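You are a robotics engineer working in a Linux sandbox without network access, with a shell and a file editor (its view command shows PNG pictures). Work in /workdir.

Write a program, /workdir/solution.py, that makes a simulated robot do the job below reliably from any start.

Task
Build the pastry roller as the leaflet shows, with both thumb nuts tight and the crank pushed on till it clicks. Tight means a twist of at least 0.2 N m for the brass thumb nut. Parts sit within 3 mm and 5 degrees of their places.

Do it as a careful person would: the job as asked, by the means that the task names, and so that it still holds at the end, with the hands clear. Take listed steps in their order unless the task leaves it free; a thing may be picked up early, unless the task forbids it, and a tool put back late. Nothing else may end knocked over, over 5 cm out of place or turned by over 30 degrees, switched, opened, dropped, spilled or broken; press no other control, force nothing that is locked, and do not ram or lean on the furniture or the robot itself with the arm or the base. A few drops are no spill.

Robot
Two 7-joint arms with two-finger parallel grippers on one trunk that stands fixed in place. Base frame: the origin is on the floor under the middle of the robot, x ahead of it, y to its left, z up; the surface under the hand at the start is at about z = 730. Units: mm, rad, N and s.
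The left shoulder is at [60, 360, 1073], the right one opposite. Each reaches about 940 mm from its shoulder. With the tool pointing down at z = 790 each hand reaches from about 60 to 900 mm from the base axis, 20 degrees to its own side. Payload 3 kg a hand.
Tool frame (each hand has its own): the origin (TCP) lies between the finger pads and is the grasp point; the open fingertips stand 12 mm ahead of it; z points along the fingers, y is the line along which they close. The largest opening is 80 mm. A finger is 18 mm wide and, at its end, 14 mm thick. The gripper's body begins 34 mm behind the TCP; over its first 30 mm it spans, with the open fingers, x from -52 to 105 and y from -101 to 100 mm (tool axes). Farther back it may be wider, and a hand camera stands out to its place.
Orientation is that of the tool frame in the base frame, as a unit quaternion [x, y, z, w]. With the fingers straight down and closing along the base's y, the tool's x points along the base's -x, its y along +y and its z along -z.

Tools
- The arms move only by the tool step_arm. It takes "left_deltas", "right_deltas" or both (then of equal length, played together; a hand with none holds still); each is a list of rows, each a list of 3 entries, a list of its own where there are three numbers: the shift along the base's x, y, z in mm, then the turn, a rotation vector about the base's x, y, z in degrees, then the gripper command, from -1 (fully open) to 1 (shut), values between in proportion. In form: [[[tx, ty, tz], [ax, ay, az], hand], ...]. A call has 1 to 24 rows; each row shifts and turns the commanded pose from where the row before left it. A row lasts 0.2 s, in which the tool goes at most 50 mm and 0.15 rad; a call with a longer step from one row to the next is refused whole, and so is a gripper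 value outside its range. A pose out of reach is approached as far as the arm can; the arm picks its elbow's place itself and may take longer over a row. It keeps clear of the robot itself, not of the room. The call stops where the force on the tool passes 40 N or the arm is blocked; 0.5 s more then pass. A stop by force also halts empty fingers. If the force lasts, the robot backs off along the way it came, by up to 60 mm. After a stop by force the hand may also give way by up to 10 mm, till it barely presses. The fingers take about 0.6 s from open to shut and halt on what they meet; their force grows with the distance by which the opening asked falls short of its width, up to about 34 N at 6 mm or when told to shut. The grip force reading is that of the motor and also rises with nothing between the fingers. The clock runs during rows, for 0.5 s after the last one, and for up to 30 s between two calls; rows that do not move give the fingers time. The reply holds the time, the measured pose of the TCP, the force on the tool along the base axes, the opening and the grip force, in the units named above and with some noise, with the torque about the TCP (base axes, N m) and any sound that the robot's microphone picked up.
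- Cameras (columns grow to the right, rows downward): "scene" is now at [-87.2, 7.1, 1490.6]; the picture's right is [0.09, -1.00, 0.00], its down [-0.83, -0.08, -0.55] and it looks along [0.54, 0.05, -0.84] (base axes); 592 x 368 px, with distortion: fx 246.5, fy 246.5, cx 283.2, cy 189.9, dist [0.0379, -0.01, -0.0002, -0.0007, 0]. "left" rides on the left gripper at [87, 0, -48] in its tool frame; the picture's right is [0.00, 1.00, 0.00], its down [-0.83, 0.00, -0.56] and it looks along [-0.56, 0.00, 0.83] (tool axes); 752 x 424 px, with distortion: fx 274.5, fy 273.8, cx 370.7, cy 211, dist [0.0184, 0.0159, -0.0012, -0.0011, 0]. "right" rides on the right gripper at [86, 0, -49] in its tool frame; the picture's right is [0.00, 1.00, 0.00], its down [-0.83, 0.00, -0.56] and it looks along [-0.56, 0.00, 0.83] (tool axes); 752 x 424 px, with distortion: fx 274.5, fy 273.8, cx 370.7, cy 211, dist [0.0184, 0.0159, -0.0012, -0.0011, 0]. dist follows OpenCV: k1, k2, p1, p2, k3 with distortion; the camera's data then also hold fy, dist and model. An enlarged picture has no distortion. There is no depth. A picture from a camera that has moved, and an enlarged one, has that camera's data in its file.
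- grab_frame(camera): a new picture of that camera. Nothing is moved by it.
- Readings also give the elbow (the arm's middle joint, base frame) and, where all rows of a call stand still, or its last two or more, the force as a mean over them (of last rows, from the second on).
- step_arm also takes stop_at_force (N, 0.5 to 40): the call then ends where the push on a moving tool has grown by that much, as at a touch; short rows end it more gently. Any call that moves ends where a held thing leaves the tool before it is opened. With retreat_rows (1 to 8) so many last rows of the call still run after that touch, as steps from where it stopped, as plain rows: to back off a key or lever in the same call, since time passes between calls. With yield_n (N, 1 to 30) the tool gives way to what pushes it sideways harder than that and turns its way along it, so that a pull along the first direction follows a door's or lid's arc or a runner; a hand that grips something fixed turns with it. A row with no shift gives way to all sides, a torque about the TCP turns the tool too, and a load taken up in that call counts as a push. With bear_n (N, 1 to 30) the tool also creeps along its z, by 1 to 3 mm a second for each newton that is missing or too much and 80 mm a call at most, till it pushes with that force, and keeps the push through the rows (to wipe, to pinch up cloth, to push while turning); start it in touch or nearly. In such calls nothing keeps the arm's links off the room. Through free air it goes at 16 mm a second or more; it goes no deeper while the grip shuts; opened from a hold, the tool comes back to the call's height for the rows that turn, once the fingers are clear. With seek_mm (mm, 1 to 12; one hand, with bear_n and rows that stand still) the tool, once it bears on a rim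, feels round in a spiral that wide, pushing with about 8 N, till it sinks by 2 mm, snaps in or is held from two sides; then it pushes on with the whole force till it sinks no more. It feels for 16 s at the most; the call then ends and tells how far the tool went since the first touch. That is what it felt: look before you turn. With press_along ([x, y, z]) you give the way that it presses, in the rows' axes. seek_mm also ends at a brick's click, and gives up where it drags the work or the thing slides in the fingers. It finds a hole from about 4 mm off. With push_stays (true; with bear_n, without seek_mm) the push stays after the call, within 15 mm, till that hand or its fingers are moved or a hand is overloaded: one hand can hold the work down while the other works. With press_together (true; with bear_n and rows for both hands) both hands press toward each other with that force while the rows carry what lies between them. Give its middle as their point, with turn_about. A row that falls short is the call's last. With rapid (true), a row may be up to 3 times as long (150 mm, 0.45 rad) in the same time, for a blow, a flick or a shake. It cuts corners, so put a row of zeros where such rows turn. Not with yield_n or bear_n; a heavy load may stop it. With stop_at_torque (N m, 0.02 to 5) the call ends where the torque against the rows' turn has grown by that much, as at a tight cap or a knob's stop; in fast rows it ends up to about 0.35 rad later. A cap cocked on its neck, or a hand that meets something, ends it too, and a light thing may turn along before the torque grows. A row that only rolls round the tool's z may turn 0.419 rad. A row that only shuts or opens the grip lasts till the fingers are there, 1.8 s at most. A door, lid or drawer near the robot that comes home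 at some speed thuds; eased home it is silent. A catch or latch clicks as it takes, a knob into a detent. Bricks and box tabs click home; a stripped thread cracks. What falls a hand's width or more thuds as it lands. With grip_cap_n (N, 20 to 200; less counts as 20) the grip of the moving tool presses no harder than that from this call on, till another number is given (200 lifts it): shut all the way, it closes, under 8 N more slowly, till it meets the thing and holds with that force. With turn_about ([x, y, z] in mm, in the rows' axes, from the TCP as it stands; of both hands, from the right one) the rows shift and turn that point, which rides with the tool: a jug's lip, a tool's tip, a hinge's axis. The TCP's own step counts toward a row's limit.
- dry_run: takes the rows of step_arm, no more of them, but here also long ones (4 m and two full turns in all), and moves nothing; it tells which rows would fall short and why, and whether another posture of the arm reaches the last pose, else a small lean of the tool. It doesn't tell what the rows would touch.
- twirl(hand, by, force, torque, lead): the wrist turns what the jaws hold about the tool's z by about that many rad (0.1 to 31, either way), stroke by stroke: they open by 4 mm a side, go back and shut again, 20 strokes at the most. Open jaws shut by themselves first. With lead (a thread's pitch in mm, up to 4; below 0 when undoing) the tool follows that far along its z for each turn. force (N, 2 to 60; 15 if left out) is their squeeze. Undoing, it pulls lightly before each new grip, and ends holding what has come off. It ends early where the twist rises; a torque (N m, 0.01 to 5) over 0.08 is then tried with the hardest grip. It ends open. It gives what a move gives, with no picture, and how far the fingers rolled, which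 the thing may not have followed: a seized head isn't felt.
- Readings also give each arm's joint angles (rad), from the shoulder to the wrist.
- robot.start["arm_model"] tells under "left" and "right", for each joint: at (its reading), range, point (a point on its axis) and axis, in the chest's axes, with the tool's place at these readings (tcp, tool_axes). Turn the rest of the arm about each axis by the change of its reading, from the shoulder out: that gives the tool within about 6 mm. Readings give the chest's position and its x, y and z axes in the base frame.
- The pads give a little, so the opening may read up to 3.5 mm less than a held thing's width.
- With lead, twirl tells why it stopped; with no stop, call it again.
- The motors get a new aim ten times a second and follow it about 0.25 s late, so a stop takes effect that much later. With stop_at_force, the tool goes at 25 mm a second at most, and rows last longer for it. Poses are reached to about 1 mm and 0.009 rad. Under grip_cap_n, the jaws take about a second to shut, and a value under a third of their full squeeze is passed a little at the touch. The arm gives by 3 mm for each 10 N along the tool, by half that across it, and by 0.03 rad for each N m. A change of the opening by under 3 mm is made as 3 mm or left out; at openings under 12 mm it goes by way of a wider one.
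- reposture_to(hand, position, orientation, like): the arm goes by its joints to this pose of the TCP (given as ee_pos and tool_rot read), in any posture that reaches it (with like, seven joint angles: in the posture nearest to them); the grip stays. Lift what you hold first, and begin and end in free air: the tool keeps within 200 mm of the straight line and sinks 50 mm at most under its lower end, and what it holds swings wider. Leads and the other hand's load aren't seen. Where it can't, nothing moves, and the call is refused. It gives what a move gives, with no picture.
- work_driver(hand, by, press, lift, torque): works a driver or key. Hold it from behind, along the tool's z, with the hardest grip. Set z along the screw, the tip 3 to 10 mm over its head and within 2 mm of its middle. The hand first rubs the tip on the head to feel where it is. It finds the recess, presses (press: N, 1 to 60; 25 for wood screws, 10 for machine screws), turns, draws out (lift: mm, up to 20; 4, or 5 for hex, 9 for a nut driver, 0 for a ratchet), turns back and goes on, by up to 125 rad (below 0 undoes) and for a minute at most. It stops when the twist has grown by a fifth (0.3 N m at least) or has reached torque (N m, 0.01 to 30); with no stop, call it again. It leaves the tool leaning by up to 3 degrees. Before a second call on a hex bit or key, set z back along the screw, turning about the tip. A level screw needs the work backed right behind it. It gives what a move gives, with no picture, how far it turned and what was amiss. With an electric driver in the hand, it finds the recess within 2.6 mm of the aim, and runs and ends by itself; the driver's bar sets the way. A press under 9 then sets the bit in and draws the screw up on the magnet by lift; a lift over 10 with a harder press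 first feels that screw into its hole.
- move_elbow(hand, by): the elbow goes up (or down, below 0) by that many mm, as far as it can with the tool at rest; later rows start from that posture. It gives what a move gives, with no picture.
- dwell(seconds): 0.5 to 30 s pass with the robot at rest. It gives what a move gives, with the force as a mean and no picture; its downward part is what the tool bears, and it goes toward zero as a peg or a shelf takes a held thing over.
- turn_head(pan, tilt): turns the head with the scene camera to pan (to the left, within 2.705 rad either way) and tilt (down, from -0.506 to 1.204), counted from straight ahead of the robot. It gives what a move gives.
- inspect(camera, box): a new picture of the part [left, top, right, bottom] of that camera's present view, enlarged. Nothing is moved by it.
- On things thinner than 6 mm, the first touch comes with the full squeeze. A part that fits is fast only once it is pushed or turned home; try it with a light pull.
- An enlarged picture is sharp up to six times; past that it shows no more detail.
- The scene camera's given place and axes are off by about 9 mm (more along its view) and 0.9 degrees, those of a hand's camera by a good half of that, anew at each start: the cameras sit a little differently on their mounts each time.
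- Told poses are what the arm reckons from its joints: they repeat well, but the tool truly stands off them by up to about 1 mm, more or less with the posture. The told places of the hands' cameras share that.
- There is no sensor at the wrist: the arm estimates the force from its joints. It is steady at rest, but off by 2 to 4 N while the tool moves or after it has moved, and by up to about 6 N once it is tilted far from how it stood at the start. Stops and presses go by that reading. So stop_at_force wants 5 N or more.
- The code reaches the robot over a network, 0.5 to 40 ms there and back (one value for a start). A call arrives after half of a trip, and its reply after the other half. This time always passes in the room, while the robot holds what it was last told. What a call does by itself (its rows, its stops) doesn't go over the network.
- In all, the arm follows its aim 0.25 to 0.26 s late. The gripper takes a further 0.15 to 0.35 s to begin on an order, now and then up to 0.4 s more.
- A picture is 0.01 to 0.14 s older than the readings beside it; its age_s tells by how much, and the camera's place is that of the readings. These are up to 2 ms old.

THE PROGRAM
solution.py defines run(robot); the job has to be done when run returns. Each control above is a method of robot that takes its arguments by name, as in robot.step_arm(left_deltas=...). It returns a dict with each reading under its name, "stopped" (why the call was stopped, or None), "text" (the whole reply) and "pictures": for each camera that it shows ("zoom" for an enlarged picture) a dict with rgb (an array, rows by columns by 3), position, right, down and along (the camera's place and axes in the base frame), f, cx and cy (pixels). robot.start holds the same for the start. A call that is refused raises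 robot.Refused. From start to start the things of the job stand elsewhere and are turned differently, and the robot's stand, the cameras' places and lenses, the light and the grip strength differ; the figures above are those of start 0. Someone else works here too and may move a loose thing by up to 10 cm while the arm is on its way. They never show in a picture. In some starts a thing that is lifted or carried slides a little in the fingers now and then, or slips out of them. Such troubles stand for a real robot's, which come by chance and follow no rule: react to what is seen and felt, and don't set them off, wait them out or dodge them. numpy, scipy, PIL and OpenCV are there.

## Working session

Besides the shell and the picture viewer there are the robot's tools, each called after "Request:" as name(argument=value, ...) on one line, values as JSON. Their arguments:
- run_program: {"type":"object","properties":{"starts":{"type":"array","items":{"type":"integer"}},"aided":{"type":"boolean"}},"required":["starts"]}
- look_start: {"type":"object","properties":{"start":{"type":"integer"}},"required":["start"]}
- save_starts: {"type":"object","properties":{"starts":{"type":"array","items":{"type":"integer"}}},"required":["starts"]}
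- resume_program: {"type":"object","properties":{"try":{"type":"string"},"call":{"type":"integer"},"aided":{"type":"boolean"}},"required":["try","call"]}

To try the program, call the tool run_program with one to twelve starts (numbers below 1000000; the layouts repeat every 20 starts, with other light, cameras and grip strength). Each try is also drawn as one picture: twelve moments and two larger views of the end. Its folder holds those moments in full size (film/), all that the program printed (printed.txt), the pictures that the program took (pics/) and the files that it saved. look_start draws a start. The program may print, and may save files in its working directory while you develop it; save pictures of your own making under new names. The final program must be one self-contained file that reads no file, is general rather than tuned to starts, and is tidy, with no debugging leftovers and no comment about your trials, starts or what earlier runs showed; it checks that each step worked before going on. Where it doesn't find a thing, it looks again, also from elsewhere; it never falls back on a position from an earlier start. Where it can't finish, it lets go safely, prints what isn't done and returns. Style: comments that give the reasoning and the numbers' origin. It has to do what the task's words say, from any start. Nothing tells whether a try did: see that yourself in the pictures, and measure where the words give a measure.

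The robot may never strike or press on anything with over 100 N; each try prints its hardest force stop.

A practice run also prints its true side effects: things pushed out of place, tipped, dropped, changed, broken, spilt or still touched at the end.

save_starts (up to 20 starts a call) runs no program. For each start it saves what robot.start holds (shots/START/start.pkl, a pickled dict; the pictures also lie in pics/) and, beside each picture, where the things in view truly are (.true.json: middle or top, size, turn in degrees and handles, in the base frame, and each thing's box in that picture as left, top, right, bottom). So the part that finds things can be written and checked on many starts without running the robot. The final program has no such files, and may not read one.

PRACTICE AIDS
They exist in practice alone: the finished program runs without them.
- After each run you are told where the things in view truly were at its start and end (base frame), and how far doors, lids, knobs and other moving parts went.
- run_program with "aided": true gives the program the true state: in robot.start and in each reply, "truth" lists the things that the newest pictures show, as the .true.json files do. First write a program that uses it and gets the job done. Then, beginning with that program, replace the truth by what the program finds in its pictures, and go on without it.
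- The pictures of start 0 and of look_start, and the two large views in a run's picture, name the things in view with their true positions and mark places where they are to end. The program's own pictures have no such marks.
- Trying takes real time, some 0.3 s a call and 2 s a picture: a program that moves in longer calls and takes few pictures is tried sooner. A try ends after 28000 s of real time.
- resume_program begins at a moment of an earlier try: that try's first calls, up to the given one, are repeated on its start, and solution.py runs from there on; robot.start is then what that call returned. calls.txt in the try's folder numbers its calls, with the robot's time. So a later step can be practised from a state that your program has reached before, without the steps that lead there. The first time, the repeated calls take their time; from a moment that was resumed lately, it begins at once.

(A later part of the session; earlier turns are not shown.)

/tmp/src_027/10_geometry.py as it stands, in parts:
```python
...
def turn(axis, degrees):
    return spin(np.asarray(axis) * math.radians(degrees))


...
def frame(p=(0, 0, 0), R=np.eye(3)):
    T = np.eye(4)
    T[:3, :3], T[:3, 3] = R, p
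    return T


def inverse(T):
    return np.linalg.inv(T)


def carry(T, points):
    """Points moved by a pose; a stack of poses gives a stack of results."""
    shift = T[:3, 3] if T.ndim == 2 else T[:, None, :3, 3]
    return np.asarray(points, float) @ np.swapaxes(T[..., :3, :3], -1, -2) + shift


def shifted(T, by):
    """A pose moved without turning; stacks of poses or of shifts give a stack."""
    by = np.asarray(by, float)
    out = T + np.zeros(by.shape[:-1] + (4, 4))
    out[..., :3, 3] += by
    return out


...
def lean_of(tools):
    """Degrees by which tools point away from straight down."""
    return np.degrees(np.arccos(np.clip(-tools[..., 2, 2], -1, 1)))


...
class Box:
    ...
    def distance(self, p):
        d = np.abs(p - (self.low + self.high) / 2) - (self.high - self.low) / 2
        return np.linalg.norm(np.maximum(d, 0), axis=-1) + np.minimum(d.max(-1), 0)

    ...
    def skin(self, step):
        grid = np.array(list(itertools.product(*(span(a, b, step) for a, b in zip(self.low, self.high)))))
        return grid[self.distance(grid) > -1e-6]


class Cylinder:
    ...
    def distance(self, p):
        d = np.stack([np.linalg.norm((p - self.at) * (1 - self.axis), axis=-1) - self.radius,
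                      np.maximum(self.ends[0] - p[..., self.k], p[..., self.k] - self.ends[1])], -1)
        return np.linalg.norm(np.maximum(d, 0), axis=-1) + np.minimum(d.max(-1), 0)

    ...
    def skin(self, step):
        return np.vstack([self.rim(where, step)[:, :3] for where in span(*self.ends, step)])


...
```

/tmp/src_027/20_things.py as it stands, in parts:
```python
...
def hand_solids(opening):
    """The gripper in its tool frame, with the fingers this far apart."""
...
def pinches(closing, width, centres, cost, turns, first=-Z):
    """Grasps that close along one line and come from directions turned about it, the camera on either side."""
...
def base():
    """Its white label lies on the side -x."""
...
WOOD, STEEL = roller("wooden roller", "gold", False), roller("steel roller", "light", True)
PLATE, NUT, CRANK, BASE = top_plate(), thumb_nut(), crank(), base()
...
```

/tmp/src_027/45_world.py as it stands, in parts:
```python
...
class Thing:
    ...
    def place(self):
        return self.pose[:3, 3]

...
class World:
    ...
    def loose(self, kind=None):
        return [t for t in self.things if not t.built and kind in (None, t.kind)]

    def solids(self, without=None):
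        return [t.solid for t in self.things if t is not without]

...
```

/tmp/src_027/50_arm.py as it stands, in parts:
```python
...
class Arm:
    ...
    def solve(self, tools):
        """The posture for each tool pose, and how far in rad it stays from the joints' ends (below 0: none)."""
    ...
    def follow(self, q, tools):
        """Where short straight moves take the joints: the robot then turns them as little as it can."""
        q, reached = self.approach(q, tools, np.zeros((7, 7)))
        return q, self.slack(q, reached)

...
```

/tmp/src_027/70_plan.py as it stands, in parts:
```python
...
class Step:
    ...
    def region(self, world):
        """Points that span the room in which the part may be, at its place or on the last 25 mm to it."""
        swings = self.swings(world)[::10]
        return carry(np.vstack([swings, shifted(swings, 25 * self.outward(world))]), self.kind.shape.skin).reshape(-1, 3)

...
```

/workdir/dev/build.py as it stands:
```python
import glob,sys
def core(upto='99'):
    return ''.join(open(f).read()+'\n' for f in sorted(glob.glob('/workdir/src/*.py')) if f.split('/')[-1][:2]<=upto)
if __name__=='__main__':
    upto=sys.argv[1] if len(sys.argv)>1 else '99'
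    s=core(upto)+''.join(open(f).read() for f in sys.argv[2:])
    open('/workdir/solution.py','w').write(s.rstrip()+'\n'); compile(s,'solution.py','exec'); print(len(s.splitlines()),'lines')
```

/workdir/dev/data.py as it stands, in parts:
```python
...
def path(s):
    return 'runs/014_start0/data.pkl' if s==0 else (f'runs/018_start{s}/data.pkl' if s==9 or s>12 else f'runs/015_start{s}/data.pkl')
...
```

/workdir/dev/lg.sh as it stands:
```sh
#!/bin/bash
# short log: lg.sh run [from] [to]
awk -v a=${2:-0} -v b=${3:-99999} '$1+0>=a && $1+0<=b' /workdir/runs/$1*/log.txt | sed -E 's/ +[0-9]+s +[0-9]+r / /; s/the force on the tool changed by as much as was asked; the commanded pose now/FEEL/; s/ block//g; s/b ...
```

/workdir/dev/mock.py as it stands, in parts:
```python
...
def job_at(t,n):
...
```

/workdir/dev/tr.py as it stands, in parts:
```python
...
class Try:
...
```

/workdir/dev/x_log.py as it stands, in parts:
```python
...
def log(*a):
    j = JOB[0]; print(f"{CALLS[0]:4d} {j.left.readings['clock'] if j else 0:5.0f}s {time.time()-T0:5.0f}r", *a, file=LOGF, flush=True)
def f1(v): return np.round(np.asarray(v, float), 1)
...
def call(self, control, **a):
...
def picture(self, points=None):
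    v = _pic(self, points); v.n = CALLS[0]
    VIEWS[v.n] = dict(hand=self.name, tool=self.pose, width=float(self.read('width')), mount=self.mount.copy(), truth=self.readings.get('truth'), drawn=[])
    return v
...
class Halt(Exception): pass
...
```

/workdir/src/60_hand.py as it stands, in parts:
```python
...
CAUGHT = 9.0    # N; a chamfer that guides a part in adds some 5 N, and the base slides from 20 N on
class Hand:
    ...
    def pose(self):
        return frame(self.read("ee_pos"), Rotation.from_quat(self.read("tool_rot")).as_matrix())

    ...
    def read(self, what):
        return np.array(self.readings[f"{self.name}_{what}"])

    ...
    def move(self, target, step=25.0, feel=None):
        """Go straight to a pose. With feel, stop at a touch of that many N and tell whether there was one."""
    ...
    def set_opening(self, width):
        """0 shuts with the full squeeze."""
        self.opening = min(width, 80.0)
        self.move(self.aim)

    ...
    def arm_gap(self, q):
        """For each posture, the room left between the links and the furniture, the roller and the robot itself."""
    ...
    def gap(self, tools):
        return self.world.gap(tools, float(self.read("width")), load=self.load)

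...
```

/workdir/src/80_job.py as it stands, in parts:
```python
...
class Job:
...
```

View /tmp/a.png

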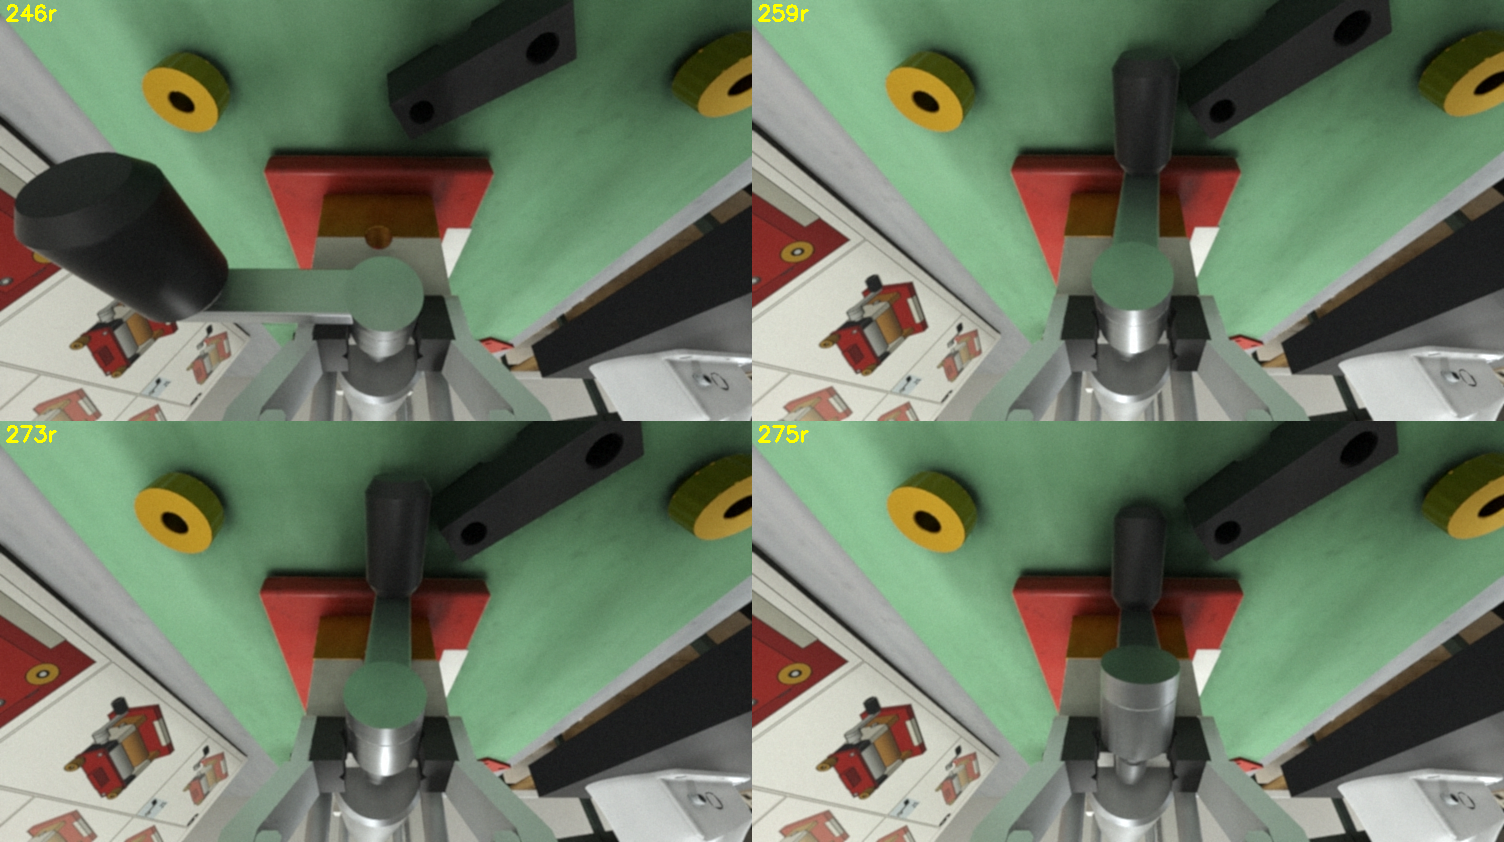

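```bash
cd /workdir && cat > dev/x_ease.py <<'E'

# ---- experiment: short build, watch the crank being eased down
_steps = leaflet_steps
def leaflet_steps():
    g = _steps(); return [g[0], g[2], g[3], g[4], g[7]]
def peek(j, hand, what):
    s = j.groups[-1][0]; v = hand.picture(s.region(j.world)); tr = hand.readings.get('truth') or []
    t = {x['name']: x for x in tr}
    log('  PEEK', what, v.n, 'w', hand.read('width'), hand.read('gripper_force'), 'pos', f1(hand.read('ee_pos')), 'F', f1(hand.read('ft_force')), [(x['centre'], x.get('tilt')) for k, x in t.items() if 'crank' in k or 'steel' in k])
EASED = []
def ease_down(self, hand):
    EASED.append(1)
    start, sideways = hand.aim, -(hand.pose @ hand.grip)[:3, 0]
    idle = hand.read("ft_force") @ sideways; w0 = float(hand.read('width'))
    peek(self, hand, 'seated')
    for _ in range(14):
        if BRAKE and idle - hand.read("ft_force") @ sideways < BRAKE:
            hand.move(shifted(hand.aim, 0.6 * sideways))
    peek(self, hand, 'braked')
    hand.held = None
    for more in np.arange(0.2, 2.3, 0.2):
        hand.set_opening(w0 + more); hand.move(hand.aim)
        peek(self, hand, f'ask {w0 + more:.1f}')
        hand.set_opening(0)
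    peek(self, hand, 'shut')
    hand.move(start, 0.5)
    hand.move(shifted(hand.aim, 6 * Y), 1, CAUGHT)
    peek(self, hand, 'pushed')
    hand.set_opening(34)
    peek(self, hand, 'free')
    hand.call('dwell', seconds=5); peek(self, hand, 'later')
Job.ease_down = ease_down
_adv2 = Job.advance
def advance2(j, steps):
    try: _adv2(j, steps)
    except Trouble:
        if EASED: raise Halt()
        raise
Job.advance = advance2
_run2 = run
def run(robot):
    global BRAKE
    BRAKE = [0, 8, 12][int(abs(robot.start['pictures']['scene']['position'][0]) * 10) % 3]; print('BRAKE', BRAKE)
    _run2(robot)
E
python dev/build.py 99 dev/x_log.py dev/x_ease.py
```

```text
2031 lines
```

Request:
run_program(starts=[62,63,65,66,73,75], aided=true)

```text
start 62: the program ran to its end; ended at 579 s after 372 calls; force stops 0; side effects: none; picture: runs/029_start62/film.png
truly, at the start (base frame, mm): bronze seat block middle [637.0, -223.0, 752.0], turned -79.0 degrees; white spacer block middle [597.0, -370.0, 759.0], turned -73.0 degrees; white spacer block middle [372.0, -54.0, 759.0], turned -67.0 degrees; black cover block middle [494.0, -136.0, 751.0], turned 122.0 degrees; black cover block middle [489.0, -452.0, 743.0], turned -151.0 degrees; wooden roller middle [611.0, 262.0, 758.0], turned 180.0 degrees; steel drive roller middle [521.0, 251.0, 758.0], turned 180.0 degrees; red top plate middle [388.0, 304.0, 750.0], turned -127.0 degrees; brass thumb nut middle [601.0, -125.0, 748.0], turned 128.0 degrees; brass thumb nut middle [396.0, -134.0, 748.0], turned -29.0 degrees; roller crank middle [421.0, -341.0, 749.0], turned 0.0 degrees; roller leaflet middle [805.0, 45.0, 863.0], turned -88.0 degrees; roller base middle [525.0, 7.0,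 806.0], turned -90.0 degrees; green prep board middle [495.0, -13.0, 737.0], turned -90.0 degrees
truly, at the end (base frame, mm): bronze seat block middle [525.0, -64.0, 768.0], turned 90.0 degrees; bronze seat block middle [524.0, 77.0, 768.0], turned -90.0 degrees; white spacer block middle [525.0, -63.0, 803.0], turned 90.0 degrees; white spacer block middle [526.0, 77.0, 803.0], turned -90.0 degrees; black cover block middle [526.0, 77.0, 836.0], turned -90.0 degrees; black cover block middle [525.0, -63.0, 836.0], turned 89.0 degrees; wooden roller middle [611.0, 262.0, 758.0], turned 180.0 degrees; steel drive roller middle [525.0, -2.0, 823.0], turned 180.0 degrees; red top plate middle [388.0, 304.0, 750.0], turned -127.0 degrees; brass thumb nut middle [601.0, -125.0, 748.0], turned 128.0 degrees; brass thumb nut middle [396.0, -134.0, 748.0], turned -29.0 degrees; roller crank middle [566.0, -92.0, 759.0], turned -160.0 degrees; roller base middle [525.0, 7.0, 806.0], turned -90.0 degrees; green prep board middle [495.0, -13.0, 737.0], turned -90.0 degrees; roller leaflet middle [805.0, 45.0, 863.0], turned -88.0 degrees
BRAKE 8
halted

start 63: the program ran to its end; ended at 549 s after 363 calls; force stops 0; side effects: none; picture: runs/029_start63/film.png
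truly, at the start (base frame, mm): bronze seat block middle [381.0, 33.0, 752.0], turned -176.0 degrees; bronze seat block middle [562.0, -100.0, 752.0], turned -61.0 degrees; white spacer block middle [375.0, 135.0, 759.0], turned 5.0 degrees; white spacer block middle [273.0, -34.0, 757.0], turned 66.0 degrees; black cover block middle [495.0, -98.0, 751.0], turned -178.0 degrees; black cover block middle [294.0, -95.0, 751.0], turned 95.0 degrees; wooden roller middle [561.0, 312.0, 758.0], turned 180.0 degrees; steel drive roller middle [471.0, 301.0, 758.0], turned 180.0 degrees; red top plate middle [317.0, 294.0, 750.0], turned -81.0 degrees; brass thumb nut middle [603.0, -257.0, 748.0], turned 124.0 degrees; brass thumb nut middle [575.0, -316.0, 748.0], turned 131.0 degrees; roller crank middle [371.0, -291.0, 749.0], turned 0.0 degrees; roller base middle [475.0, 57.0, 806.0], turned -90.0 degrees; green prep board middle [445.0, 37.0, 737.0], turned -90.0 degrees; roller leaflet middle [766.0, -3.0, 863.0], turned -93.0 degrees
truly, at the end (base frame, mm): bronze seat block middle [474.0, -13.0, 768.0], turned 89.0 degrees; bronze seat block middle [475.0, 126.0, 768.0], turned -90.0 degrees; white spacer block middle [475.0, 127.0, 803.0], turned 90.0 degrees; white spacer block middle [475.0, -13.0, 803.0], turned 90.0 degrees; black cover block middle [475.0, 127.0, 836.0], turned 90.0 degrees; black cover block middle [475.0, -13.0, 836.0], turned 90.0 degrees; wooden roller middle [561.0, 312.0, 758.0], turned 180.0 degrees; steel drive roller middle [475.0, 48.0, 823.0], turned 180.0 degrees; red top plate middle [317.0, 294.0, 750.0], turned -81.0 degrees; brass thumb nut middle [603.0, -257.0, 748.0], turned 124.0 degrees; brass thumb nut middle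 [575.0, -316.0, 748.0], turned 131.0 degrees; roller crank middle [456.0, -61.0, 751.0], turned 152.0 degrees; roller base middle [474.0, 57.0, 806.0], turned -90.0 degrees; green prep board middle [445.0, 37.0, 737.0], turned -90.0 degrees; roller leaflet middle [766.0, -3.0, 863.0], turned -93.0 degrees
BRAKE 12
halted

start 65: the program ran to its end; ended at 577 s after 375 calls; force stops 0; side effects: none; picture: runs/029_start65/film.png
truly, at the start (base frame, mm): bronze seat block middle [443.0, 18.0, 752.0], turned 179.0 degrees; bronze seat block middle [372.0, -116.0, 752.0], turned 40.0 degrees; white spacer block middle [654.0, -293.0, 759.0], turned -127.0 degrees; white spacer block middle [627.0, -111.0, 759.0], turned 142.0 degrees; black cover block middle [337.0, 69.0, 751.0], turned 132.0 degrees; black cover block middle [598.0, -377.0, 749.0], turned 25.0 degrees; wooden roller middle [611.0, 312.0, 758.0], turned 180.0 degrees; steel drive roller middle [521.0, 301.0, 758.0], turned 180.0 degrees; red top plate middle [340.0, 235.0, 750.0], turned 103.0 degrees; brass thumb nut middle [513.0, -407.0, 740.0], turned -39.0 degrees; brass thumb nut middle [357.0, -245.0, 748.0], turned -85.0 degrees; roller crank middle [421.0, -291.0, 749.0], turned 0.0 degrees; roller base middle [525.0, 57.0, 806.0], turned -90.0 degrees; green prep board middle [495.0, 37.0, 737.0], turned -90.0 degrees; roller leaflet middle [806.0, 46.0, 863.0], turned -94.0 degrees
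truly, at the end (base frame, mm): bronze seat block middle [525.0, 127.0, 768.0], turned -90.0 degrees; bronze seat block middle [525.0, -13.0, 768.0], turned -90.0 degrees; white spacer block middle [525.0, -13.0, 803.0], turned -90.0 degrees; white spacer block middle [525.0, 128.0, 803.0], turned 90.0 degrees; black cover block middle [525.0, -13.0, 836.0], turned 90.0 degrees; black cover block middle [525.0, 128.0, 836.0], turned 90.0 degrees; wooden roller middle [611.0, 312.0, 758.0], turned 180.0 degrees; steel drive roller middle [525.0, 48.0, 823.0], turned -180.0 degrees; red top plate middle [340.0, 235.0, 750.0], turned 103.0 degrees; brass thumb nut middle [513.0, -407.0, 740.0], turned -39.0 degrees; brass thumb nut middle [357.0, -245.0, 748.0], turned -85.0 degrees; roller crank middle [490.0, -65.0, 751.0], turned 141.0 degrees; roller base middle [525.0, 57.0, 806.0], turned -90.0 degrees; green prep board middle [495.0, 37.0, 737.0], turned -90.0 degrees; roller leaflet middle [806.0, 46.0, 863.0], turned -94.0 degrees
BRAKE 0
halted

start 66: the program ran to its end; ended at 691 s after 449 calls; force stops 0; side effects: none; picture: runs/029_start66/film.png
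truly, at the start (base frame, mm): bronze seat block middle [579.0, -314.0, 749.0], turned 91.0 degrees; bronze seat block middle [338.0, -93.0, 752.0], turned 6.0 degrees; white spacer block middle [573.0, -379.0, 757.0], turned -147.0 degrees; white spacer block middle [526.0, -209.0, 759.0], turned 15.0 degrees; black cover block middle [232.0, -64.0, 751.0], turned 124.0 degrees; black cover block middle [380.0, -412.0, 751.0], turned 119.0 degrees; wooden roller middle [511.0, 262.0, 758.0], turned 180.0 degrees; steel drive roller middle [421.0, 251.0, 758.0], turned 180.0 degrees; red top plate middle [279.0, 179.0, 750.0], turned -26.0 degrees; brass thumb nut middle [396.0, -137.0, 748.0], turned -61.0 degrees; brass thumb nut middle [503.0, -313.0, 748.0], turned 99.0 degrees; roller crank middle [321.0, -341.0, 749.0], turned 0.0 degrees; roller leaflet middle [716.0, 40.0, 863.0], turned -94.0 degrees; roller base middle [425.0, 7.0, 806.0], turned -90.0 degrees; green prep board middle [395.0, -13.0, 737.0], turned -90.0 degrees
truly, at the end (base frame, mm): bronze seat block middle [424.0, 77.0, 768.0], turned 90.0 degrees; bronze seat block middle [424.0, -63.0, 768.0], turned 90.0 degrees; white spacer block middle [425.0, -63.0, 803.0], turned 90.0 degrees; white spacer block middle [425.0, 77.0, 803.0], turned -91.0 degrees; black cover block middle [425.0, -63.0, 836.0], turned 90.0 degrees; black cover block middle [425.0, 77.0, 836.0], turned -90.0 degrees; wooden roller middle [511.0, 262.0, 758.0], turned 180.0 degrees; steel drive roller middle [425.0, -3.0, 823.0], turned 180.0 degrees; red top plate middle [279.0, 179.0, 750.0], turned -26.0 degrees; brass thumb nut middle [393.0, -150.0, 750.0], turned -64.0 degrees; brass thumb nut middle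 [503.0, -313.0, 748.0], turned 99.0 degrees; roller crank middle [446.0, -96.0, 760.0], turned -170.0 degrees; roller base middle [424.0, 7.0, 806.0], turned -90.0 degrees; green prep board middle [395.0, -13.0, 737.0], turned -90.0 degrees; roller leaflet middle [716.0, 40.0, 863.0], turned -94.0 degrees
BRAKE 12
Trying again: the bronze seat block doesn't lie as it did.
Trying again: the left camera can't get there.
halted

start 73: the program ran to its end; ended at 544 s after 359 calls; force stops 0; side effects: none; picture: runs/029_start73/film.png
truly, at the start (base frame, mm): bronze seat block middle [476.0, -141.0, 752.0], turned 142.0 degrees; bronze seat block middle [595.0, -141.0, 752.0], turned 177.0 degrees; white spacer block middle [609.0, -15.0, 759.0], turned 173.0 degrees; white spacer block middle [386.0, -125.0, 759.0], turned 79.0 degrees; black cover block middle [659.0, -328.0, 751.0], turned 58.0 degrees; black cover block middle [659.0, -424.0, 749.0], turned -140.0 degrees; wooden roller middle [611.0, 262.0, 758.0], turned 180.0 degrees; steel drive roller middle [521.0, 251.0, 758.0], turned 180.0 degrees; red top plate middle [358.0, 45.0, 750.0], turned 79.0 degrees; brass thumb nut middle [605.0, -247.0, 748.0], turned -167.0 degrees; brass thumb nut middle [501.0, -255.0, 748.0], turned 90.0 degrees; roller crank middle [421.0, -341.0, 749.0], turned 0.0 degrees; roller leaflet middle [811.0, 36.0, 863.0], turned -95.0 degrees; roller base middle [525.0, 7.0, 806.0], turned -90.0 degrees; green prep board middle [495.0, -13.0, 737.0], turned -90.0 degrees
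truly, at the end (base frame, mm): bronze seat block middle [525.0, 76.0, 768.0], turned 89.0 degrees; bronze seat block middle [524.0, -64.0, 768.0], turned -90.0 degrees; white spacer block middle [525.0, -63.0, 803.0], turned 90.0 degrees; white spacer block middle [525.0, 77.0, 803.0], turned -90.0 degrees; black cover block middle [525.0, -63.0, 836.0], turned -90.0 degrees; black cover block middle [525.0, 77.0, 836.0], turned -90.0 degrees; wooden roller middle [611.0, 262.0, 758.0], turned 180.0 degrees; steel drive roller middle [525.0, -2.0, 823.0], turned 180.0 degrees; red top plate middle [358.0, 45.0, 750.0], turned 79.0 degrees; brass thumb nut middle [605.0, -247.0, 748.0], turned -167.0 degrees; brass thumb nut middle [501.0, -255.0, 748.0], turned 90.0 degrees; roller crank middle [467.0, -112.0, 749.0], turned 10.0 degrees; roller base middle [524.0, 7.0, 806.0], turned -90.0 degrees; green prep board middle [495.0, -13.0, 737.0], turned -90.0 degrees; roller leaflet middle [811.0, 36.0, 863.0], turned -95.0 degrees
BRAKE 8
halted

start 75: the program ran to its end; ended at 551 s after 369 calls; force stops 0; side effects: none; picture: runs/029_start75/film.png
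truly, at the start (base frame, mm): bronze seat block middle [627.0, 86.0, 752.0], turned 50.0 degrees; bronze seat block middle [369.0, -483.0, 744.0], turned 68.0 degrees; white spacer block middle [428.0, 23.0, 759.0], turned -22.0 degrees; white spacer block middle [625.0, -249.0, 759.0], turned -63.0 degrees; black cover block middle [352.0, -56.0, 751.0], turned 27.0 degrees; black cover block middle [568.0, -255.0, 751.0], turned 168.0 degrees; wooden roller middle [611.0, 212.0, 758.0], turned 180.0 degrees; steel drive roller middle [521.0, 201.0, 758.0], turned 180.0 degrees; red top plate middle [403.0, 160.0, 750.0], turned 46.0 degrees; brass thumb nut middle [559.0, -400.0, 748.0], turned -105.0 degrees; brass thumb nut middle [432.0, -83.0, 748.0], turned 145.0 degrees; roller crank middle [421.0, -391.0, 749.0], turned 0.0 degrees; roller base middle [525.0, -43.0, 806.0], turned -90.0 degrees; green prep board middle [495.0, -63.0, 737.0], turned -90.0 degrees; roller leaflet middle [818.0, -62.0, 863.0], turned -98.0 degrees
truly, at the end (base frame, mm): bronze seat block middle [525.0, 27.0, 768.0], turned 90.0 degrees; bronze seat block middle [525.0, -113.0, 768.0], turned 90.0 degrees; white spacer block middle [525.0, 28.0, 803.0], turned -90.0 degrees; white spacer block middle [525.0, -113.0, 803.0], turned -90.0 degrees; black cover block middle [525.0, 28.0, 836.0], turned 90.0 degrees; black cover block middle [525.0, -113.0, 836.0], turned 90.0 degrees; wooden roller middle [611.0, 212.0, 758.0], turned 180.0 degrees; steel drive roller middle [526.0, -52.0, 823.0], turned -180.0 degrees; red top plate middle [403.0, 160.0, 750.0], turned 46.0 degrees; brass thumb nut middle [559.0, -400.0, 748.0], turned -105.0 degrees; brass thumb nut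 middle [432.0, -83.0, 748.0], turned 145.0 degrees; roller crank middle [526.0, -159.0, 784.0], turned 95.0 degrees; roller base middle [525.0, -43.0, 806.0], turned -90.0 degrees; green prep board middle [495.0, -63.0, 737.0], turned -90.0 degrees; roller leaflet middle [818.0, -62.0, 863.0], turned -98.0 degrees
BRAKE 8
halted
```

```bash
cd /workdir; for s in 62 63 65 75 ; do echo "## $s"; W=200 bash dev/lg.sh 029_start$s | grep PEEK | sed -E "s/^ *[0-9]+ PEEK //; s/\.0([],])/\1/g" | head -18; done
```

```text
## 62
seated 302 w 21.3 35.9 pos [525.6 -85.8 830.1] F [0.6 -2.3 -1.] [([526, -2, 823], 90), ([552, -113, 823], 91)]
braked 313 w 21.3 35.9 pos [523. -86.2 830.5] F [11.4 -0.9 -1.8] [([524, -2, 823], 90), ([550, -113, 823], 91)]
ask 21.5 316 w 21.7 2.3 pos [523.3 -86.1 830.3] F [0.5 1.2 -0.8] [([525, -2, 823], 90), ([524, -115, 791], 102)]
ask 21.7 320 w 22.0 1.3 pos [523.4 -86.1 830.4] F [0.5 1.2 -0.7] [([525, -2, 823], 90), ([524, -111, 784], 114)]
ask 21.9 324 w 22.0 0.6 pos [523.4 -86.1 830.3] F [0.7 0.9 -0.5] [([525, -2, 823], 90), ([525, -112, 784], 115)]
ask 22.1 328 w 21.7 0.5 pos [523.1 -86.2 831.] F [0.8 2. 0.6] [([524, -3, 823], 90), ([536, -113, 784], 121)]
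ask 22.3 332 w 22.4 0.0 pos [522.8 -86.6 829.9] F [0.8 1.4 -0.5] [([524, -3, 823], 90), ([540, -112, 783], 117)]
ask 22.5 336 w 22.4 0.0 pos [522.9 -85.8 830.3] F [0.3 0.5 -0.6] [([524, -3, 823], 90), ([541, -111, 782], 117)]
ask 22.7 340 w 22.8 0.1 pos [522.9 -86.4 830.1] F [-0.3 1. -0.4] [([524, -3, 823], 90), ([541, -111, 782], 117)]
ask 22.9 344 w 22.8 0.4 pos [523.1 -86.2 829.9] F [-0.3 1.2 -0.4] [([524, -3, 823], 90), ([541, -111, 782], 118)]
ask 23.1 348 w 23.4 0.1 pos [522.9 -86.5 830.] F [1.9 0.7 -1.1] [([524, -3, 823], 90), ([541, -111, 782], 118)]
ask 23.3 352 w 23.4 0.4 pos [523.6 -86.2 829.9] F [1.2 1.2 -0.2] [([524, -3, 823], 90), ([542, -111, 782], 119)]
ask 23.5 356 w 23.4 0.1 pos [523.2 -86.2 830.1] F [0.3 0.5 -1.3] [([524, -3, 823], 90), ([542, -111, 781], 120)]
shut 358 w 11.5 36.5 pos [523.5 -86. 830.6] F [1. 1.3 -0.3] [([524, -3, 823], 90), ([540, -111, 782], 119)]
pushed 361 w 11.5 35.8 pos [525.5 -84.8 830.4] F [0.8 -0.5 1.6] [([525, -2, 823], 90), ([566, -92, 759], 108)]
free 363 w 33.6 0.1 pos [525.2 -84.6 829.1] F [0.8 0.2 -1.3] [([525, -2, 823], 90), ([566, -92, 759], 108)]
later 365 w 33.6 0.0 pos [525.3 -84.7 829.2] F [0.7 0.3 -1.1] [([525, -2, 823], 90), ([566, -92, 759], 108)]
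## 63
seated 291 w 21.1 43.3 pos [474.8 -35.5 828.6] F [-1.3 -1.1 -1.6] [([475, 48, 823], 90), ([501, -63, 823], 90)]
braked 304 w 21.1 42.8 pos [472.5 -35.8 829.7] F [11.6 1.8 -2.6] [([474, 48, 824], 90), ([499, -63, 824], 90)]
ask 21.3 307 w 21.1 0.0 pos [472.5 -35.7 829.2] F [-1.3 0.7 -0.9] [([475, 48, 823], 90), ([456, -61, 751], 109)]
ask 21.5 311 w 21.4 0.1 pos [473. -35.8 829.2] F [-0.7 0.7 -0.8] [([474, 48, 823], 90), ([456, -61, 751], 109)]
ask 21.7 315 w 21.4 0.0 pos [473.1 -35.8 829.2] F [-0.8 0.7 -0.7] [([474, 48, 823], 90), ([456, -61, 751], 109)]
ask 21.9 319 w 21.4 0.0 pos [473.1 -35.9 829.2] F [-0.8 0.8 -0.5] [([474, 48, 823], 90), ([456, -61, 751], 109)]
ask 22.1 323 w 22.6 0.0 pos [473. -35.8 829.2] F [-0.4 0.9 -0.5] [([474, 48, 823], 90), ([456, -61, 751], 109)]
ask 22.3 327 w 22.6 0.0 pos [473.1 -35.9 829.2] F [-0.7 0.6 -0.7] [([474, 48, 823], 90), ([456, -61, 751], 109)]
ask 22.5 331 w 22.6 0.1 pos [473. -35.8 829.2] F [-0.8 0.9 -0.7] [([474, 48, 823], 90), ([456, -61, 751], 109)]
ask 22.7 335 w 22.6 0.1 pos [473. -35.8 829.2] F [-0.7 0.8 -0.7] [([474, 48, 823], 90), ([456, -61, 751], 109)]
ask 22.9 339 w 22.6 0.1 pos [473. -35.8 829.2] F [-0.8 0.9 -0.6] [([474, 48, 823], 90), ([456, -61, 751], 109)]
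ask 23.1 343 w 23.5 0.0 pos [473. -35.8 829.2] F [-0.8 0.6 -0.6] [([474, 48, 823], 90), ([456, -61, 751], 109)]
ask 23.3 347 w 23.5 0.1 pos [473.1 -35.8 829.2] F [-0.7 0.7 -0.7] [([474, 48, 823], 90), ([456, -61, 751], 109)]
shut 349 w 11.5 43.4 pos [473.1 -35.8 829.2] F [-0.7 0.8 -0.5] [([474, 48, 823], 90), ([456, -61, 751], 109)]
pushed 352 w 11.5 43.0 pos [475.4 -35.7 829.3] F [-0.8 0. -0.1] [([475, 48, 823], 90), ([456, -61, 751], 109)]
free 354 w 34.6 0.1 pos [475.4 -35.7 829.3] F [-0.7 0.8 -0.2] [([475, 48, 823], 90), ([456, -61, 751], 109)]
later 356 w 34.6 0.0 pos [475.4 -35.7 829.3] F [-0.7 0.7 -0.2] [([475, 48, 823], 90), ([456, -61, 751], 109)]
## 65
seated 315 w 21.3 35.5 pos [525.3 -36.9 829.2] F [-0.5 -4.3 1.7] [([525, 48, 823], 90), ([552, -63, 823], 90)]
braked 316 w 21.3 35.5 pos [525.3 -36.9 829.2] F [-0.5 -4.3 1.7] [([525, 48, 823], 90), ([552, -63, 823], 90)]
ask 21.5 319 w 21.3 0.1 pos [525.1 -36.2 829.7] F [0. -0.1 1.5] [([525, 48, 823], 90), ([490, -65, 751], 108)]
ask 21.7 323 w 21.5 0.2 pos [525.2 -36.3 829.7] F [0. -0.1 1.5] [([525, 48, 823], 90), ([490, -65, 751], 108)]
ask 21.9 327 w 21.5 0.0 pos [525.2 -36.3 829.7] F [-0.1 -0.1 1.6] [([525, 48, 823], 90), ([490, -65, 751], 108)]
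ask 22.1 331 w 22.5 0.1 pos [525.2 -36.3 829.7] F [0. -0.1 1.6] [([525, 48, 823], 90), ([490, -65, 751], 108)]
ask 22.3 335 w 22.5 0.1 pos [525.2 -36.3 829.7] F [0. -0.2 1.7] [([525, 48, 823], 90), ([490, -65, 751], 108)]
ask 22.5 339 w 22.5 0.1 pos [525.2 -36.3 829.7] F [0.1 -0.2 1.7] [([525, 48, 823], 90), ([490, -65, 751], 108)]
ask 22.7 343 w 22.5 0.1 pos [525.2 -36.3 829.7] F [0. -0.1 1.6] [([525, 48, 823], 90), ([490, -65, 751], 108)]
ask 22.9 347 w 22.5 0.1 pos [525.2 -36.3 829.7] F [0. 0. 1.7] [([525, 48, 823], 90), ([490, -65, 751], 108)]
ask 23.1 351 w 23.5 0.1 pos [525.2 -36.3 829.7] F [0. 0. 1.8] [([525, 48, 823], 90), ([490, -65, 751], 108)]
ask 23.3 355 w 23.5 0.0 pos [525.2 -36.3 829.7] F [0. 0. 1.8] [([525, 48, 823], 90), ([490, -65, 751], 108)]
ask 23.5 359 w 23.5 0.2 pos [525.2 -36.3 829.7] F [0. 0. 1.8] [([525, 48, 823], 90), ([490, -65, 751], 108)]
shut 361 w 11.5 35.4 pos [525.2 -36.3 829.7] F [-0.1 0. 1.7] [([525, 48, 823], 90), ([490, -65, 751], 108)]
pushed 364 w 11.5 36.6 pos [525.1 -36.2 829.7] F [0.8 -0.1 0.7] [([525, 48, 823], 90), ([490, -65, 751], 108)]
free 366 w 33.5 0.1 pos [525.1 -36.2 829.7] F [0.2 0.4 0.8] [([525, 48, 823], 90), ([490, -65, 751], 108)]
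later 368 w 33.5 0.1 pos [525.1 -36.2 829.7] F [0.4 0.4 0.7] [([525, 48, 823], 90), ([490, -65, 751], 108)]
## 75
seated 299 w 21.1 37.3 pos [525.3 -136.2 828.9] F [1.5 -1.6 -0.3] [([525, -52, 823], 90), ([552, -163, 823], 90)]
braked 310 w 21.1 36.7 pos [522.8 -136. 829.5] F [9.8 -1.7 0.2] [([524, -52, 823], 90), ([549, -163, 823], 90)]
ask 21.3 313 w 21.6 1.5 pos [523.3 -135.9 829.5] F [2.5 -1.2 1.1] [([524, -52, 823], 90), ([519, -165, 792], 101)]
ask 21.5 317 w 21.1 34.1 pos [523.1 -136.1 829.8] F [2.5 -2.5 -0.2] [([524, -52, 823], 90), ([521, -165, 792], 101)]
ask 21.7 321 w 22.1 0.4 pos [523.1 -136. 829.7] F [1. -0.9 -0.1] [([525, -52, 823], 90), ([522, -163, 789], 107)]
ask 21.9 325 w 22.1 0.7 pos [523.2 -136. 829.7] F [0.7 -0.8 -0.2] [([525, -52, 823], 90), ([523, -159, 785], 117)]
ask 22.1 329 w 22.1 0.0 pos [523.1 -136. 829.7] F [0.7 -0.9 0.] [([525, -52, 823], 90), ([523, -159, 785], 117)]
ask 22.3 333 w 22.1 0.7 pos [523.1 -136. 829.7] F [0.6 -0.9 0.1] [([525, -52, 823], 90), ([523, -159, 785], 117)]
ask 22.5 337 w 22.8 0.0 pos [523.1 -136. 829.7] F [0.7 -0.9 0.1] [([525, -52, 823], 90), ([523, -159, 785], 117)]
ask 22.7 341 w 22.8 0.0 pos [523.1 -136. 829.7] F [0.8 -0.9 0.1] [([525, -52, 823], 90), ([523, -159, 785], 117)]
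ask 22.9 345 w 22.8 0.0 pos [523.1 -136. 829.7] F [0.8 -0.8 0.1] [([525, -52, 823], 90), ([523, -159, 785], 117)]
ask 23.1 349 w 22.8 0.0 pos [523.1 -136. 829.7] F [0.5 -0.9 0.] [([525, -52, 823], 90), ([523, -159, 785], 117)]
ask 23.3 353 w 22.8 0.0 pos [523.1 -136. 829.7] F [0.7 -0.9 0.] [([525, -52, 823], 90), ([523, -159, 785], 117)]
shut 355 w 20.9 37.5 pos [523.1 -136. 829.7] F [0.5 -0.8 0.] [([525, -52, 823], 90), ([523, -159, 785], 117)]
pushed 358 w 20.9 37.1 pos [525.4 -136. 829.4] F [0.9 -1.1 0.7] [([525, -52, 823], 90), ([525, -159, 784], 117)]
free 360 w 33.8 0.1 pos [525.9 -135.9 828.5] F [0.9 -0.2 0.8] [([526, -52, 823], 90), ([526, -159, 784], 117)]
later 362 w 33.8 0.1 pos [525.8 -135.9 828.5] F [0.7 -0.2 0.6] [([526, -52, 823], 90), ([526, -159, 784], 117)]
```

```bash
cd /workdir && export OMP_NUM_THREADS=1 && cat > /tmp/t4.py <<'E'
exec(open('/workdir/dev/mock.py').read())
import os
seen=set()
for d in sorted(glob.glob('/workdir/runs/02[67]_*')):
    name=os.path.basename(d)
    try: t=Try(name)
    except Exception as e: continue
    n=sorted(t.D['ck'])[-1]; j=job_at(t,n); w=j.world
    key=tuple((w.base.place[:2]/25).round())
    if key in seen: continue
    seen.add(key)
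    if len(seen)==1: print(j.right.arm.low.round(2),j.right.arm.high.round(2))
    step=j.groups[-1][0]
    for x in w.loose(): w.things.remove(x)
    h=j.right
    for g in CRANK.grasps[:2]:
        P=w.base.pose@frame((0,-86,85.5)); T=P@g.pose
        q,s=h.arm.solve(T[None]); out=[]; q2=[]
        for a in range(0,71,5):
            Ta=P@frame(R=turn(Y,a))@g.pose
            q,s=h.arm.follow(q,Ta[None]); qs,ss=h.arm.solve(Ta[None])
            if a%10==0 and a>20: out.append(f'{a}:{s[0]:.2f}/{ss[0]:.2f}/{w.gap(Ta[None],34)[0]:.0f}/{h.arm_gap(q)[0]:.0f}')
        print(name,w.base.place[:2].round(),f'lean {lean_of(T):.0f}',' '.join(out))
    print('   ',q.round(2))
E
python /tmp/t4.py
```

```text
[-2.86 -1.73 -2.86  0.1  -2.86 -0.58 -3.65] [2.86 1.73 2.86 3.04 2.86 3.12 2.08]
026_start48 [472.   7.] lean 15 30:0.91/0.91/1/41 40:1.04/1.04/1/42 50:1.05/1.06/1/46 60:0.93/0.95/1/35 70:0.81/0.82/1/1
026_start48 [472.   7.] lean 20 30:0.87/0.88/2/41 40:1.00/1.01/2/43 50:1.01/1.08/1/47 60:0.90/0.96/1/39 70:0.79/0.84/0/5
    [[-0.12  0.94  0.51  1.64  0.35  1.65 -1.08]]
026_start49 [673.  59.] lean 15 30:0.66/0.66/2/41 40:-1.00/-1.00/2/39 50:-1.00/-1.00/2/25 60:-1.00/-1.00/1/15 70:-1.00/-1.00/1/14
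026_start49 [673.  59.] lean 20 30:0.68/0.69/2/41 40:0.44/0.45/2/43 50:-1.00/-1.00/1/31 60:-1.00/-1.00/1/23 70:-1.00/-1.00/0/21
    [[-0.04  1.48  0.8   0.7   0.01  2.03 -0.77]]
026_start50 [573.  58.] lean 15 30:0.99/0.99/2/41 40:0.87/0.88/2/42 50:0.73/0.74/2/46 60:0.56/0.57/1/17 70:0.27/0.27/1/-17
026_start50 [573.  58.] lean 20 30:0.98/1.00/2/41 40:0.88/0.89/2/43 50:0.75/0.77/1/47 60:0.60/0.61/1/20 70:0.41/0.42/0/-13
    [[ 0.12  1.32  0.41  0.85  0.41  1.98 -0.93]]
026_start52 [423.  58.] lean 15 30:0.82/0.83/1/41 40:0.94/0.95/1/42 50:1.07/1.08/1/46 60:0.97/1.01/1/12 70:0.85/0.89/1/-23
026_start52 [423.  58.] lean 20 30:0.77/0.80/2/41 40:0.89/0.92/2/43 50:0.97/1.03/1/47 60:0.86/1.02/1/14 70:0.76/0.91/0/-20
    [[-0.21  0.97  0.72  1.79  0.28  1.47 -0.96]]
026_start57 [422. -43.] lean 15 30:0.68/0.68/2/41 40:0.81/0.81/2/42 50:0.93/0.93/2/46 60:1.06/1.06/1/52 70:0.99/0.98/1/18
026_start57 [422. -43.] lean 20 30:0.67/0.66/2/41 40:0.78/0.78/2/43 50:0.91/0.90/1/47 60:1.03/1.02/1/53 70:1.01/1.00/0/25
    [[ 0.16  0.72  0.11  1.89  0.54  1.67 -1.35]]
026_start58 [476.  58.] lean 15 30:0.99/0.99/1/41 40:1.10/1.12/1/42 50:0.99/1.01/1/36 60:0.87/0.89/1/-3 70:0.75/0.77/1/-37
026_start58 [476.  58.] lean 20 30:0.95/0.96/2/41 40:1.06/1.09/2/43 50:0.96/1.03/1/37 60:0.85/0.91/1/-0 70:0.73/0.79/0/-34
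    [[-0.06  1.    0.55  1.57  0.37  1.62 -1.  ]]
026_start59 [623.   7.] lean 15 30:0.91/0.92/2/41 40:0.78/0.78/2/42 50:0.60/0.60/2/44 60:-1.00/-1.00/1/13 70:-1.00/-1.00/1/4
026_start59 [623.   7.] lean 20 30:0.91/0.92/2/41 40:0.79/0.80/2/43 50:0.63/0.64/1/47 60:0.39/0.40/1/11 70:-1.00/-1.00/0/-0
    [[-0.06  1.49  0.79  0.67  0.02  2.09 -0.82]]
026_start64 [417.  -1.] lean 15 30:0.68/0.69/1/41 40:0.80/0.80/0/42 50:0.92/0.92/0/46 60:1.04/1.04/1/46 70:0.97/0.99/1/12
026_start64 [417.  -1.] lean 20 30:0.67/0.67/2/41 40:0.77/0.77/2/43 50:0.89/0.89/1/47 60:1.00/1.00/1/52 70:1.01/1.00/0/18
    [[ 0.13  0.71  0.21  1.92  0.59  1.58 -1.28]]
027_start61 [524.   7.] lean 15 30:1.09/1.09/2/41 40:1.05/1.07/1/42 50:0.94/0.95/1/26 60:0.81/0.82/1/-13 70:0.68/0.68/1/-47
027_start61 [524.   7.] lean 20 30:1.05/1.06/2/41 40:1.05/1.08/2/43 50:0.94/0.97/1/27 60:0.82/0.84/1/-10 70:0.69/0.71/0/-44
    [[-0.02  1.04  0.41  1.38  0.38  1.78 -1.06]]
027_start65 [524.  56.] lean 15 30:1.10/1.11/2/41 40:1.00/1.01/2/42 50:0.88/0.89/2/41 60:0.75/0.76/1/3 70:0.61/0.62/1/-32
027_start65 [524.  56.] lean 20 30:1.08/1.12/2/41 40:0.99/1.02/2/43 50:0.88/0.91/1/42 60:0.76/0.79/1/4 70:0.63/0.65/0/-29
    [[ 0.04  1.1   0.45  1.29  0.4   1.77 -1.  ]]
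027_start75 [523. -43.] lean 15 30:1.01/1.01/2/41 40:1.10/1.11/2/42 50:0.99/1.00/2/44 60:0.87/0.88/1/6 70:0.73/0.74/1/-29
027_start75 [523. -43.] lean 20 30:0.98/0.99/2/41 40:1.10/1.12/2/43 50:0.99/1.01/1/43 60:0.87/0.89/1/6 70:0.75/0.77/0/-27
    [[-0.07  0.98  0.36  1.46  0.36  1.79 -1.14]]
```

```bash
cd /workdir && export OMP_NUM_THREADS=1 && cat > /tmp/t5.py <<'E'
exec(open('/workdir/dev/mock.py').read())
t=Try('027_start65'); n=sorted(t.D['ck'])[-1]; j=job_at(t,n); w=j.world
for x in w.loose(): w.things.remove(x)
B=w.base.pose
# ideal assembly, finely sampled
st=[s for g in leaflet_steps()[:-1] for s in g]
def dist(p):
    return np.min([s.kind.shape.distance(carry(inverse(s.places[0]),p)) for s in st if s.kind is not STEEL]+[BASE.shape.distance(p)],0)
def fine(op): return [s.skin(1.5) for s in hand_solids(op)[:6]]+[s.skin(3) for s in hand_solids(op)[6:9]]
cs=np.vstack([s.skin(1.0) for s in CRANK.shape.solids[::2]])
for al,d,rg in ((0,4,23),(20,6.3,24),(30,7.4,24),(30,7.4,26),(40,8.5,22.5)):
    a=math.radians(al)
    g=[g for g in pinches(Y,7,[(rg+d*math.sin(a),-21.5,d*math.cos(a))],0,[al]) if g.pose[0,0]<0][0]
    print('alpha',al,'d',d,'rg',rg,'clear of hub/handle %.1f'%min(s.distance(carry(inverse(g.pose),cs)).min() for s in hand_solids(15)))
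    for psi in range(40,101,10):
        T=frame((0,-86,85.5),turn(Y,-psi))@g.pose
        print('   psi',psi,'rho',psi-al,[np.array([dist(carry(T,p)).min() for p in fine(op)]).round(0)[[0,1,2,3,4,5,6]].astype(int).tolist() for op in (7,13)])
E
python /tmp/t5.py; python dev/tr.py 029_start62 302r; python - <<'E'
import cv2,glob
f=sorted(glob.glob('/workdir/start0/pics/*right.png'))[0]
a=cv2.imread(f); a=cv2.resize(a[212:424,100:652],None,fx=2.5,fy=2.5,interpolation=cv2.INTER_CUBIC); cv2.imwrite('/tmp/b.png',a)
E
```

```text
alpha 0 d 4 rg 23 clear of hub/handle 3.0
   psi 40 rho 40 [[30, 35, 37, 8, 2, -3, -2], [32, 38, 40, 6, -1, -4, -2]]
   psi 50 rho 50 [[29, 35, 39, 8, 2, -3, -2], [32, 38, 42, 6, -1, -4, -2]]
   psi 60 rho 60 [[30, 36, 39, 8, 2, -3, -1], [33, 39, 42, 6, -1, -4, -1]]
   psi 70 rho 70 [[30, 36, 39, 8, 2, -3, 1], [33, 39, 42, 6, -1, -4, 1]]
   psi 80 rho 80 [[30, 36, 39, 8, 2, -3, 5], [32, 39, 42, 6, -1, -3, 5]]
   psi 90 rho 90 [[30, 36, 39, 8, 2, -2, 10], [33, 39, 42, 6, -1, -3, 10]]
   psi 100 rho 100 [[30, 36, 39, 8, 2, -3, 10], [33, 39, 42, 6, -1, -3, 10]]
alpha 20 d 6.3 rg 24 clear of hub/handle 2.8
   psi 40 rho 20 [[29, 34, 37, 8, 0, -5, 1], [32, 37, 40, 6, -1, -7, 1]]
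   psi 50 rho 30 [[28, 34, 37, 8, 1, -3, 3], [31, 37, 40, 6, -2, -5, 3]]
   psi 60 rho 40 [[29, 35, 39, 8, 2, -1, 7], [32, 38, 42, 6, -1, -1, 7]]
   psi 70 rho 50 [[30, 36, 39, 8, 2, -3, 7], [32, 39, 42, 6, -1, -3, 7]]
   psi 80 rho 60 [[30, 36, 39, 8, 2, -3, 9], [33, 39, 42, 6, -1, -3, 9]]
   psi 90 rho 70 [[30, 36, 39, 8, 2, -3, 12], [33, 39, 42, 6, -1, -3, 12]]
   psi 100 rho 80 [[30, 36, 39, 8, 2, -2, 16], [33, 39, 42, 6, -1, -3, 16]]
alpha 30 d 7.4 rg 24 clear of hub/handle 3.0
   psi 40 rho 10 [[29, 34, 37, 8, 0, -5, 4], [32, 37, 40, 6, -2, -7, 4]]
   psi 50 rho 20 [[28, 34, 37, 7, 0, -5, 5], [31, 37, 40, 5, -3, -7, 5]]
   psi 60 rho 30 [[29, 34, 38, 8, 1, 0, 8], [32, 37, 41, 5, -1, -2, 8]]
   psi 70 rho 40 [[29, 36, 39, 8, 2, 1, 12], [32, 39, 42, 6, -1, 1, 12]]
   psi 80 rho 50 [[30, 36, 39, 8, 2, -2, 12], [33, 39, 42, 6, -1, -2, 12]]
   psi 90 rho 60 [[30, 36, 39, 8, 2, -3, 14], [33, 39, 42, 6, -1, -2, 14]]
   psi 100 rho 70 [[30, 36, 39, 8, 2, -2, 16], [33, 39, 42, 6, -1, -2, 16]]
alpha 30 d 7.4 rg 26 clear of hub/handle 2.8
   psi 40 rho 10 [[29, 34, 37, 8, 0, -5, 5], [32, 37, 40, 6, -2, -7, 5]]
   psi 50 rho 20 [[28, 34, 37, 7, 0, -5, 6], [31, 37, 40, 4, -3, -7, 6]]
   psi 60 rho 30 [[28, 34, 38, 7, 1, -1, 9], [31, 37, 41, 4, -2, -3, 9]]
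   psi 70 rho 40 [[29, 36, 39, 8, 2, 3, 13], [32, 39, 42, 6, -1, 3, 13]]
   psi 80 rho 50 [[30, 36, 39, 8, 2, 0, 13], [32, 39, 42, 6, -1, 0, 13]]
   psi 90 rho 60 [[30, 36, 39, 8, 2, -3, 15], [33, 39, 42, 6, -1, -3, 15]]
   psi 100 rho 70 [[30, 36, 39, 8, 2, -2, 17], [33, 39, 42, 6, -1, -2, 17]]
alpha 40 d 8.5 rg 22.5 clear of hub/handle 2.3
   psi 40 rho 0 [[29, 34, 37, 8, 0, -5, 6], [32, 37, 40, 6, -1, -6, 6]]
   psi 50 rho 10 [[28, 34, 37, 8, 0, -5, 8], [31, 37, 40, 6, -3, -7, 8]]
   psi 60 rho 20 [[28, 34, 38, 7, 1, -3, 9], [31, 37, 40, 5, -2, -5, 9]]
   psi 70 rho 30 [[29, 35, 39, 8, 2, 4, 11], [32, 38, 42, 6, -1, 2, 11]]
   psi 80 rho 40 [[30, 36, 39, 8, 2, 2, 15], [33, 39, 42, 6, -1, 1, 15]]
   psi 90 rho 50 [[30, 36, 39, 8, 2, -2, 16], [33, 39, 42, 6, -1, -2, 16]]
   psi 100 rho 60 [[30, 36, 39, 8, 2, -2, 17], [33, 39, 42, 6, -1, -2, 17]]
```

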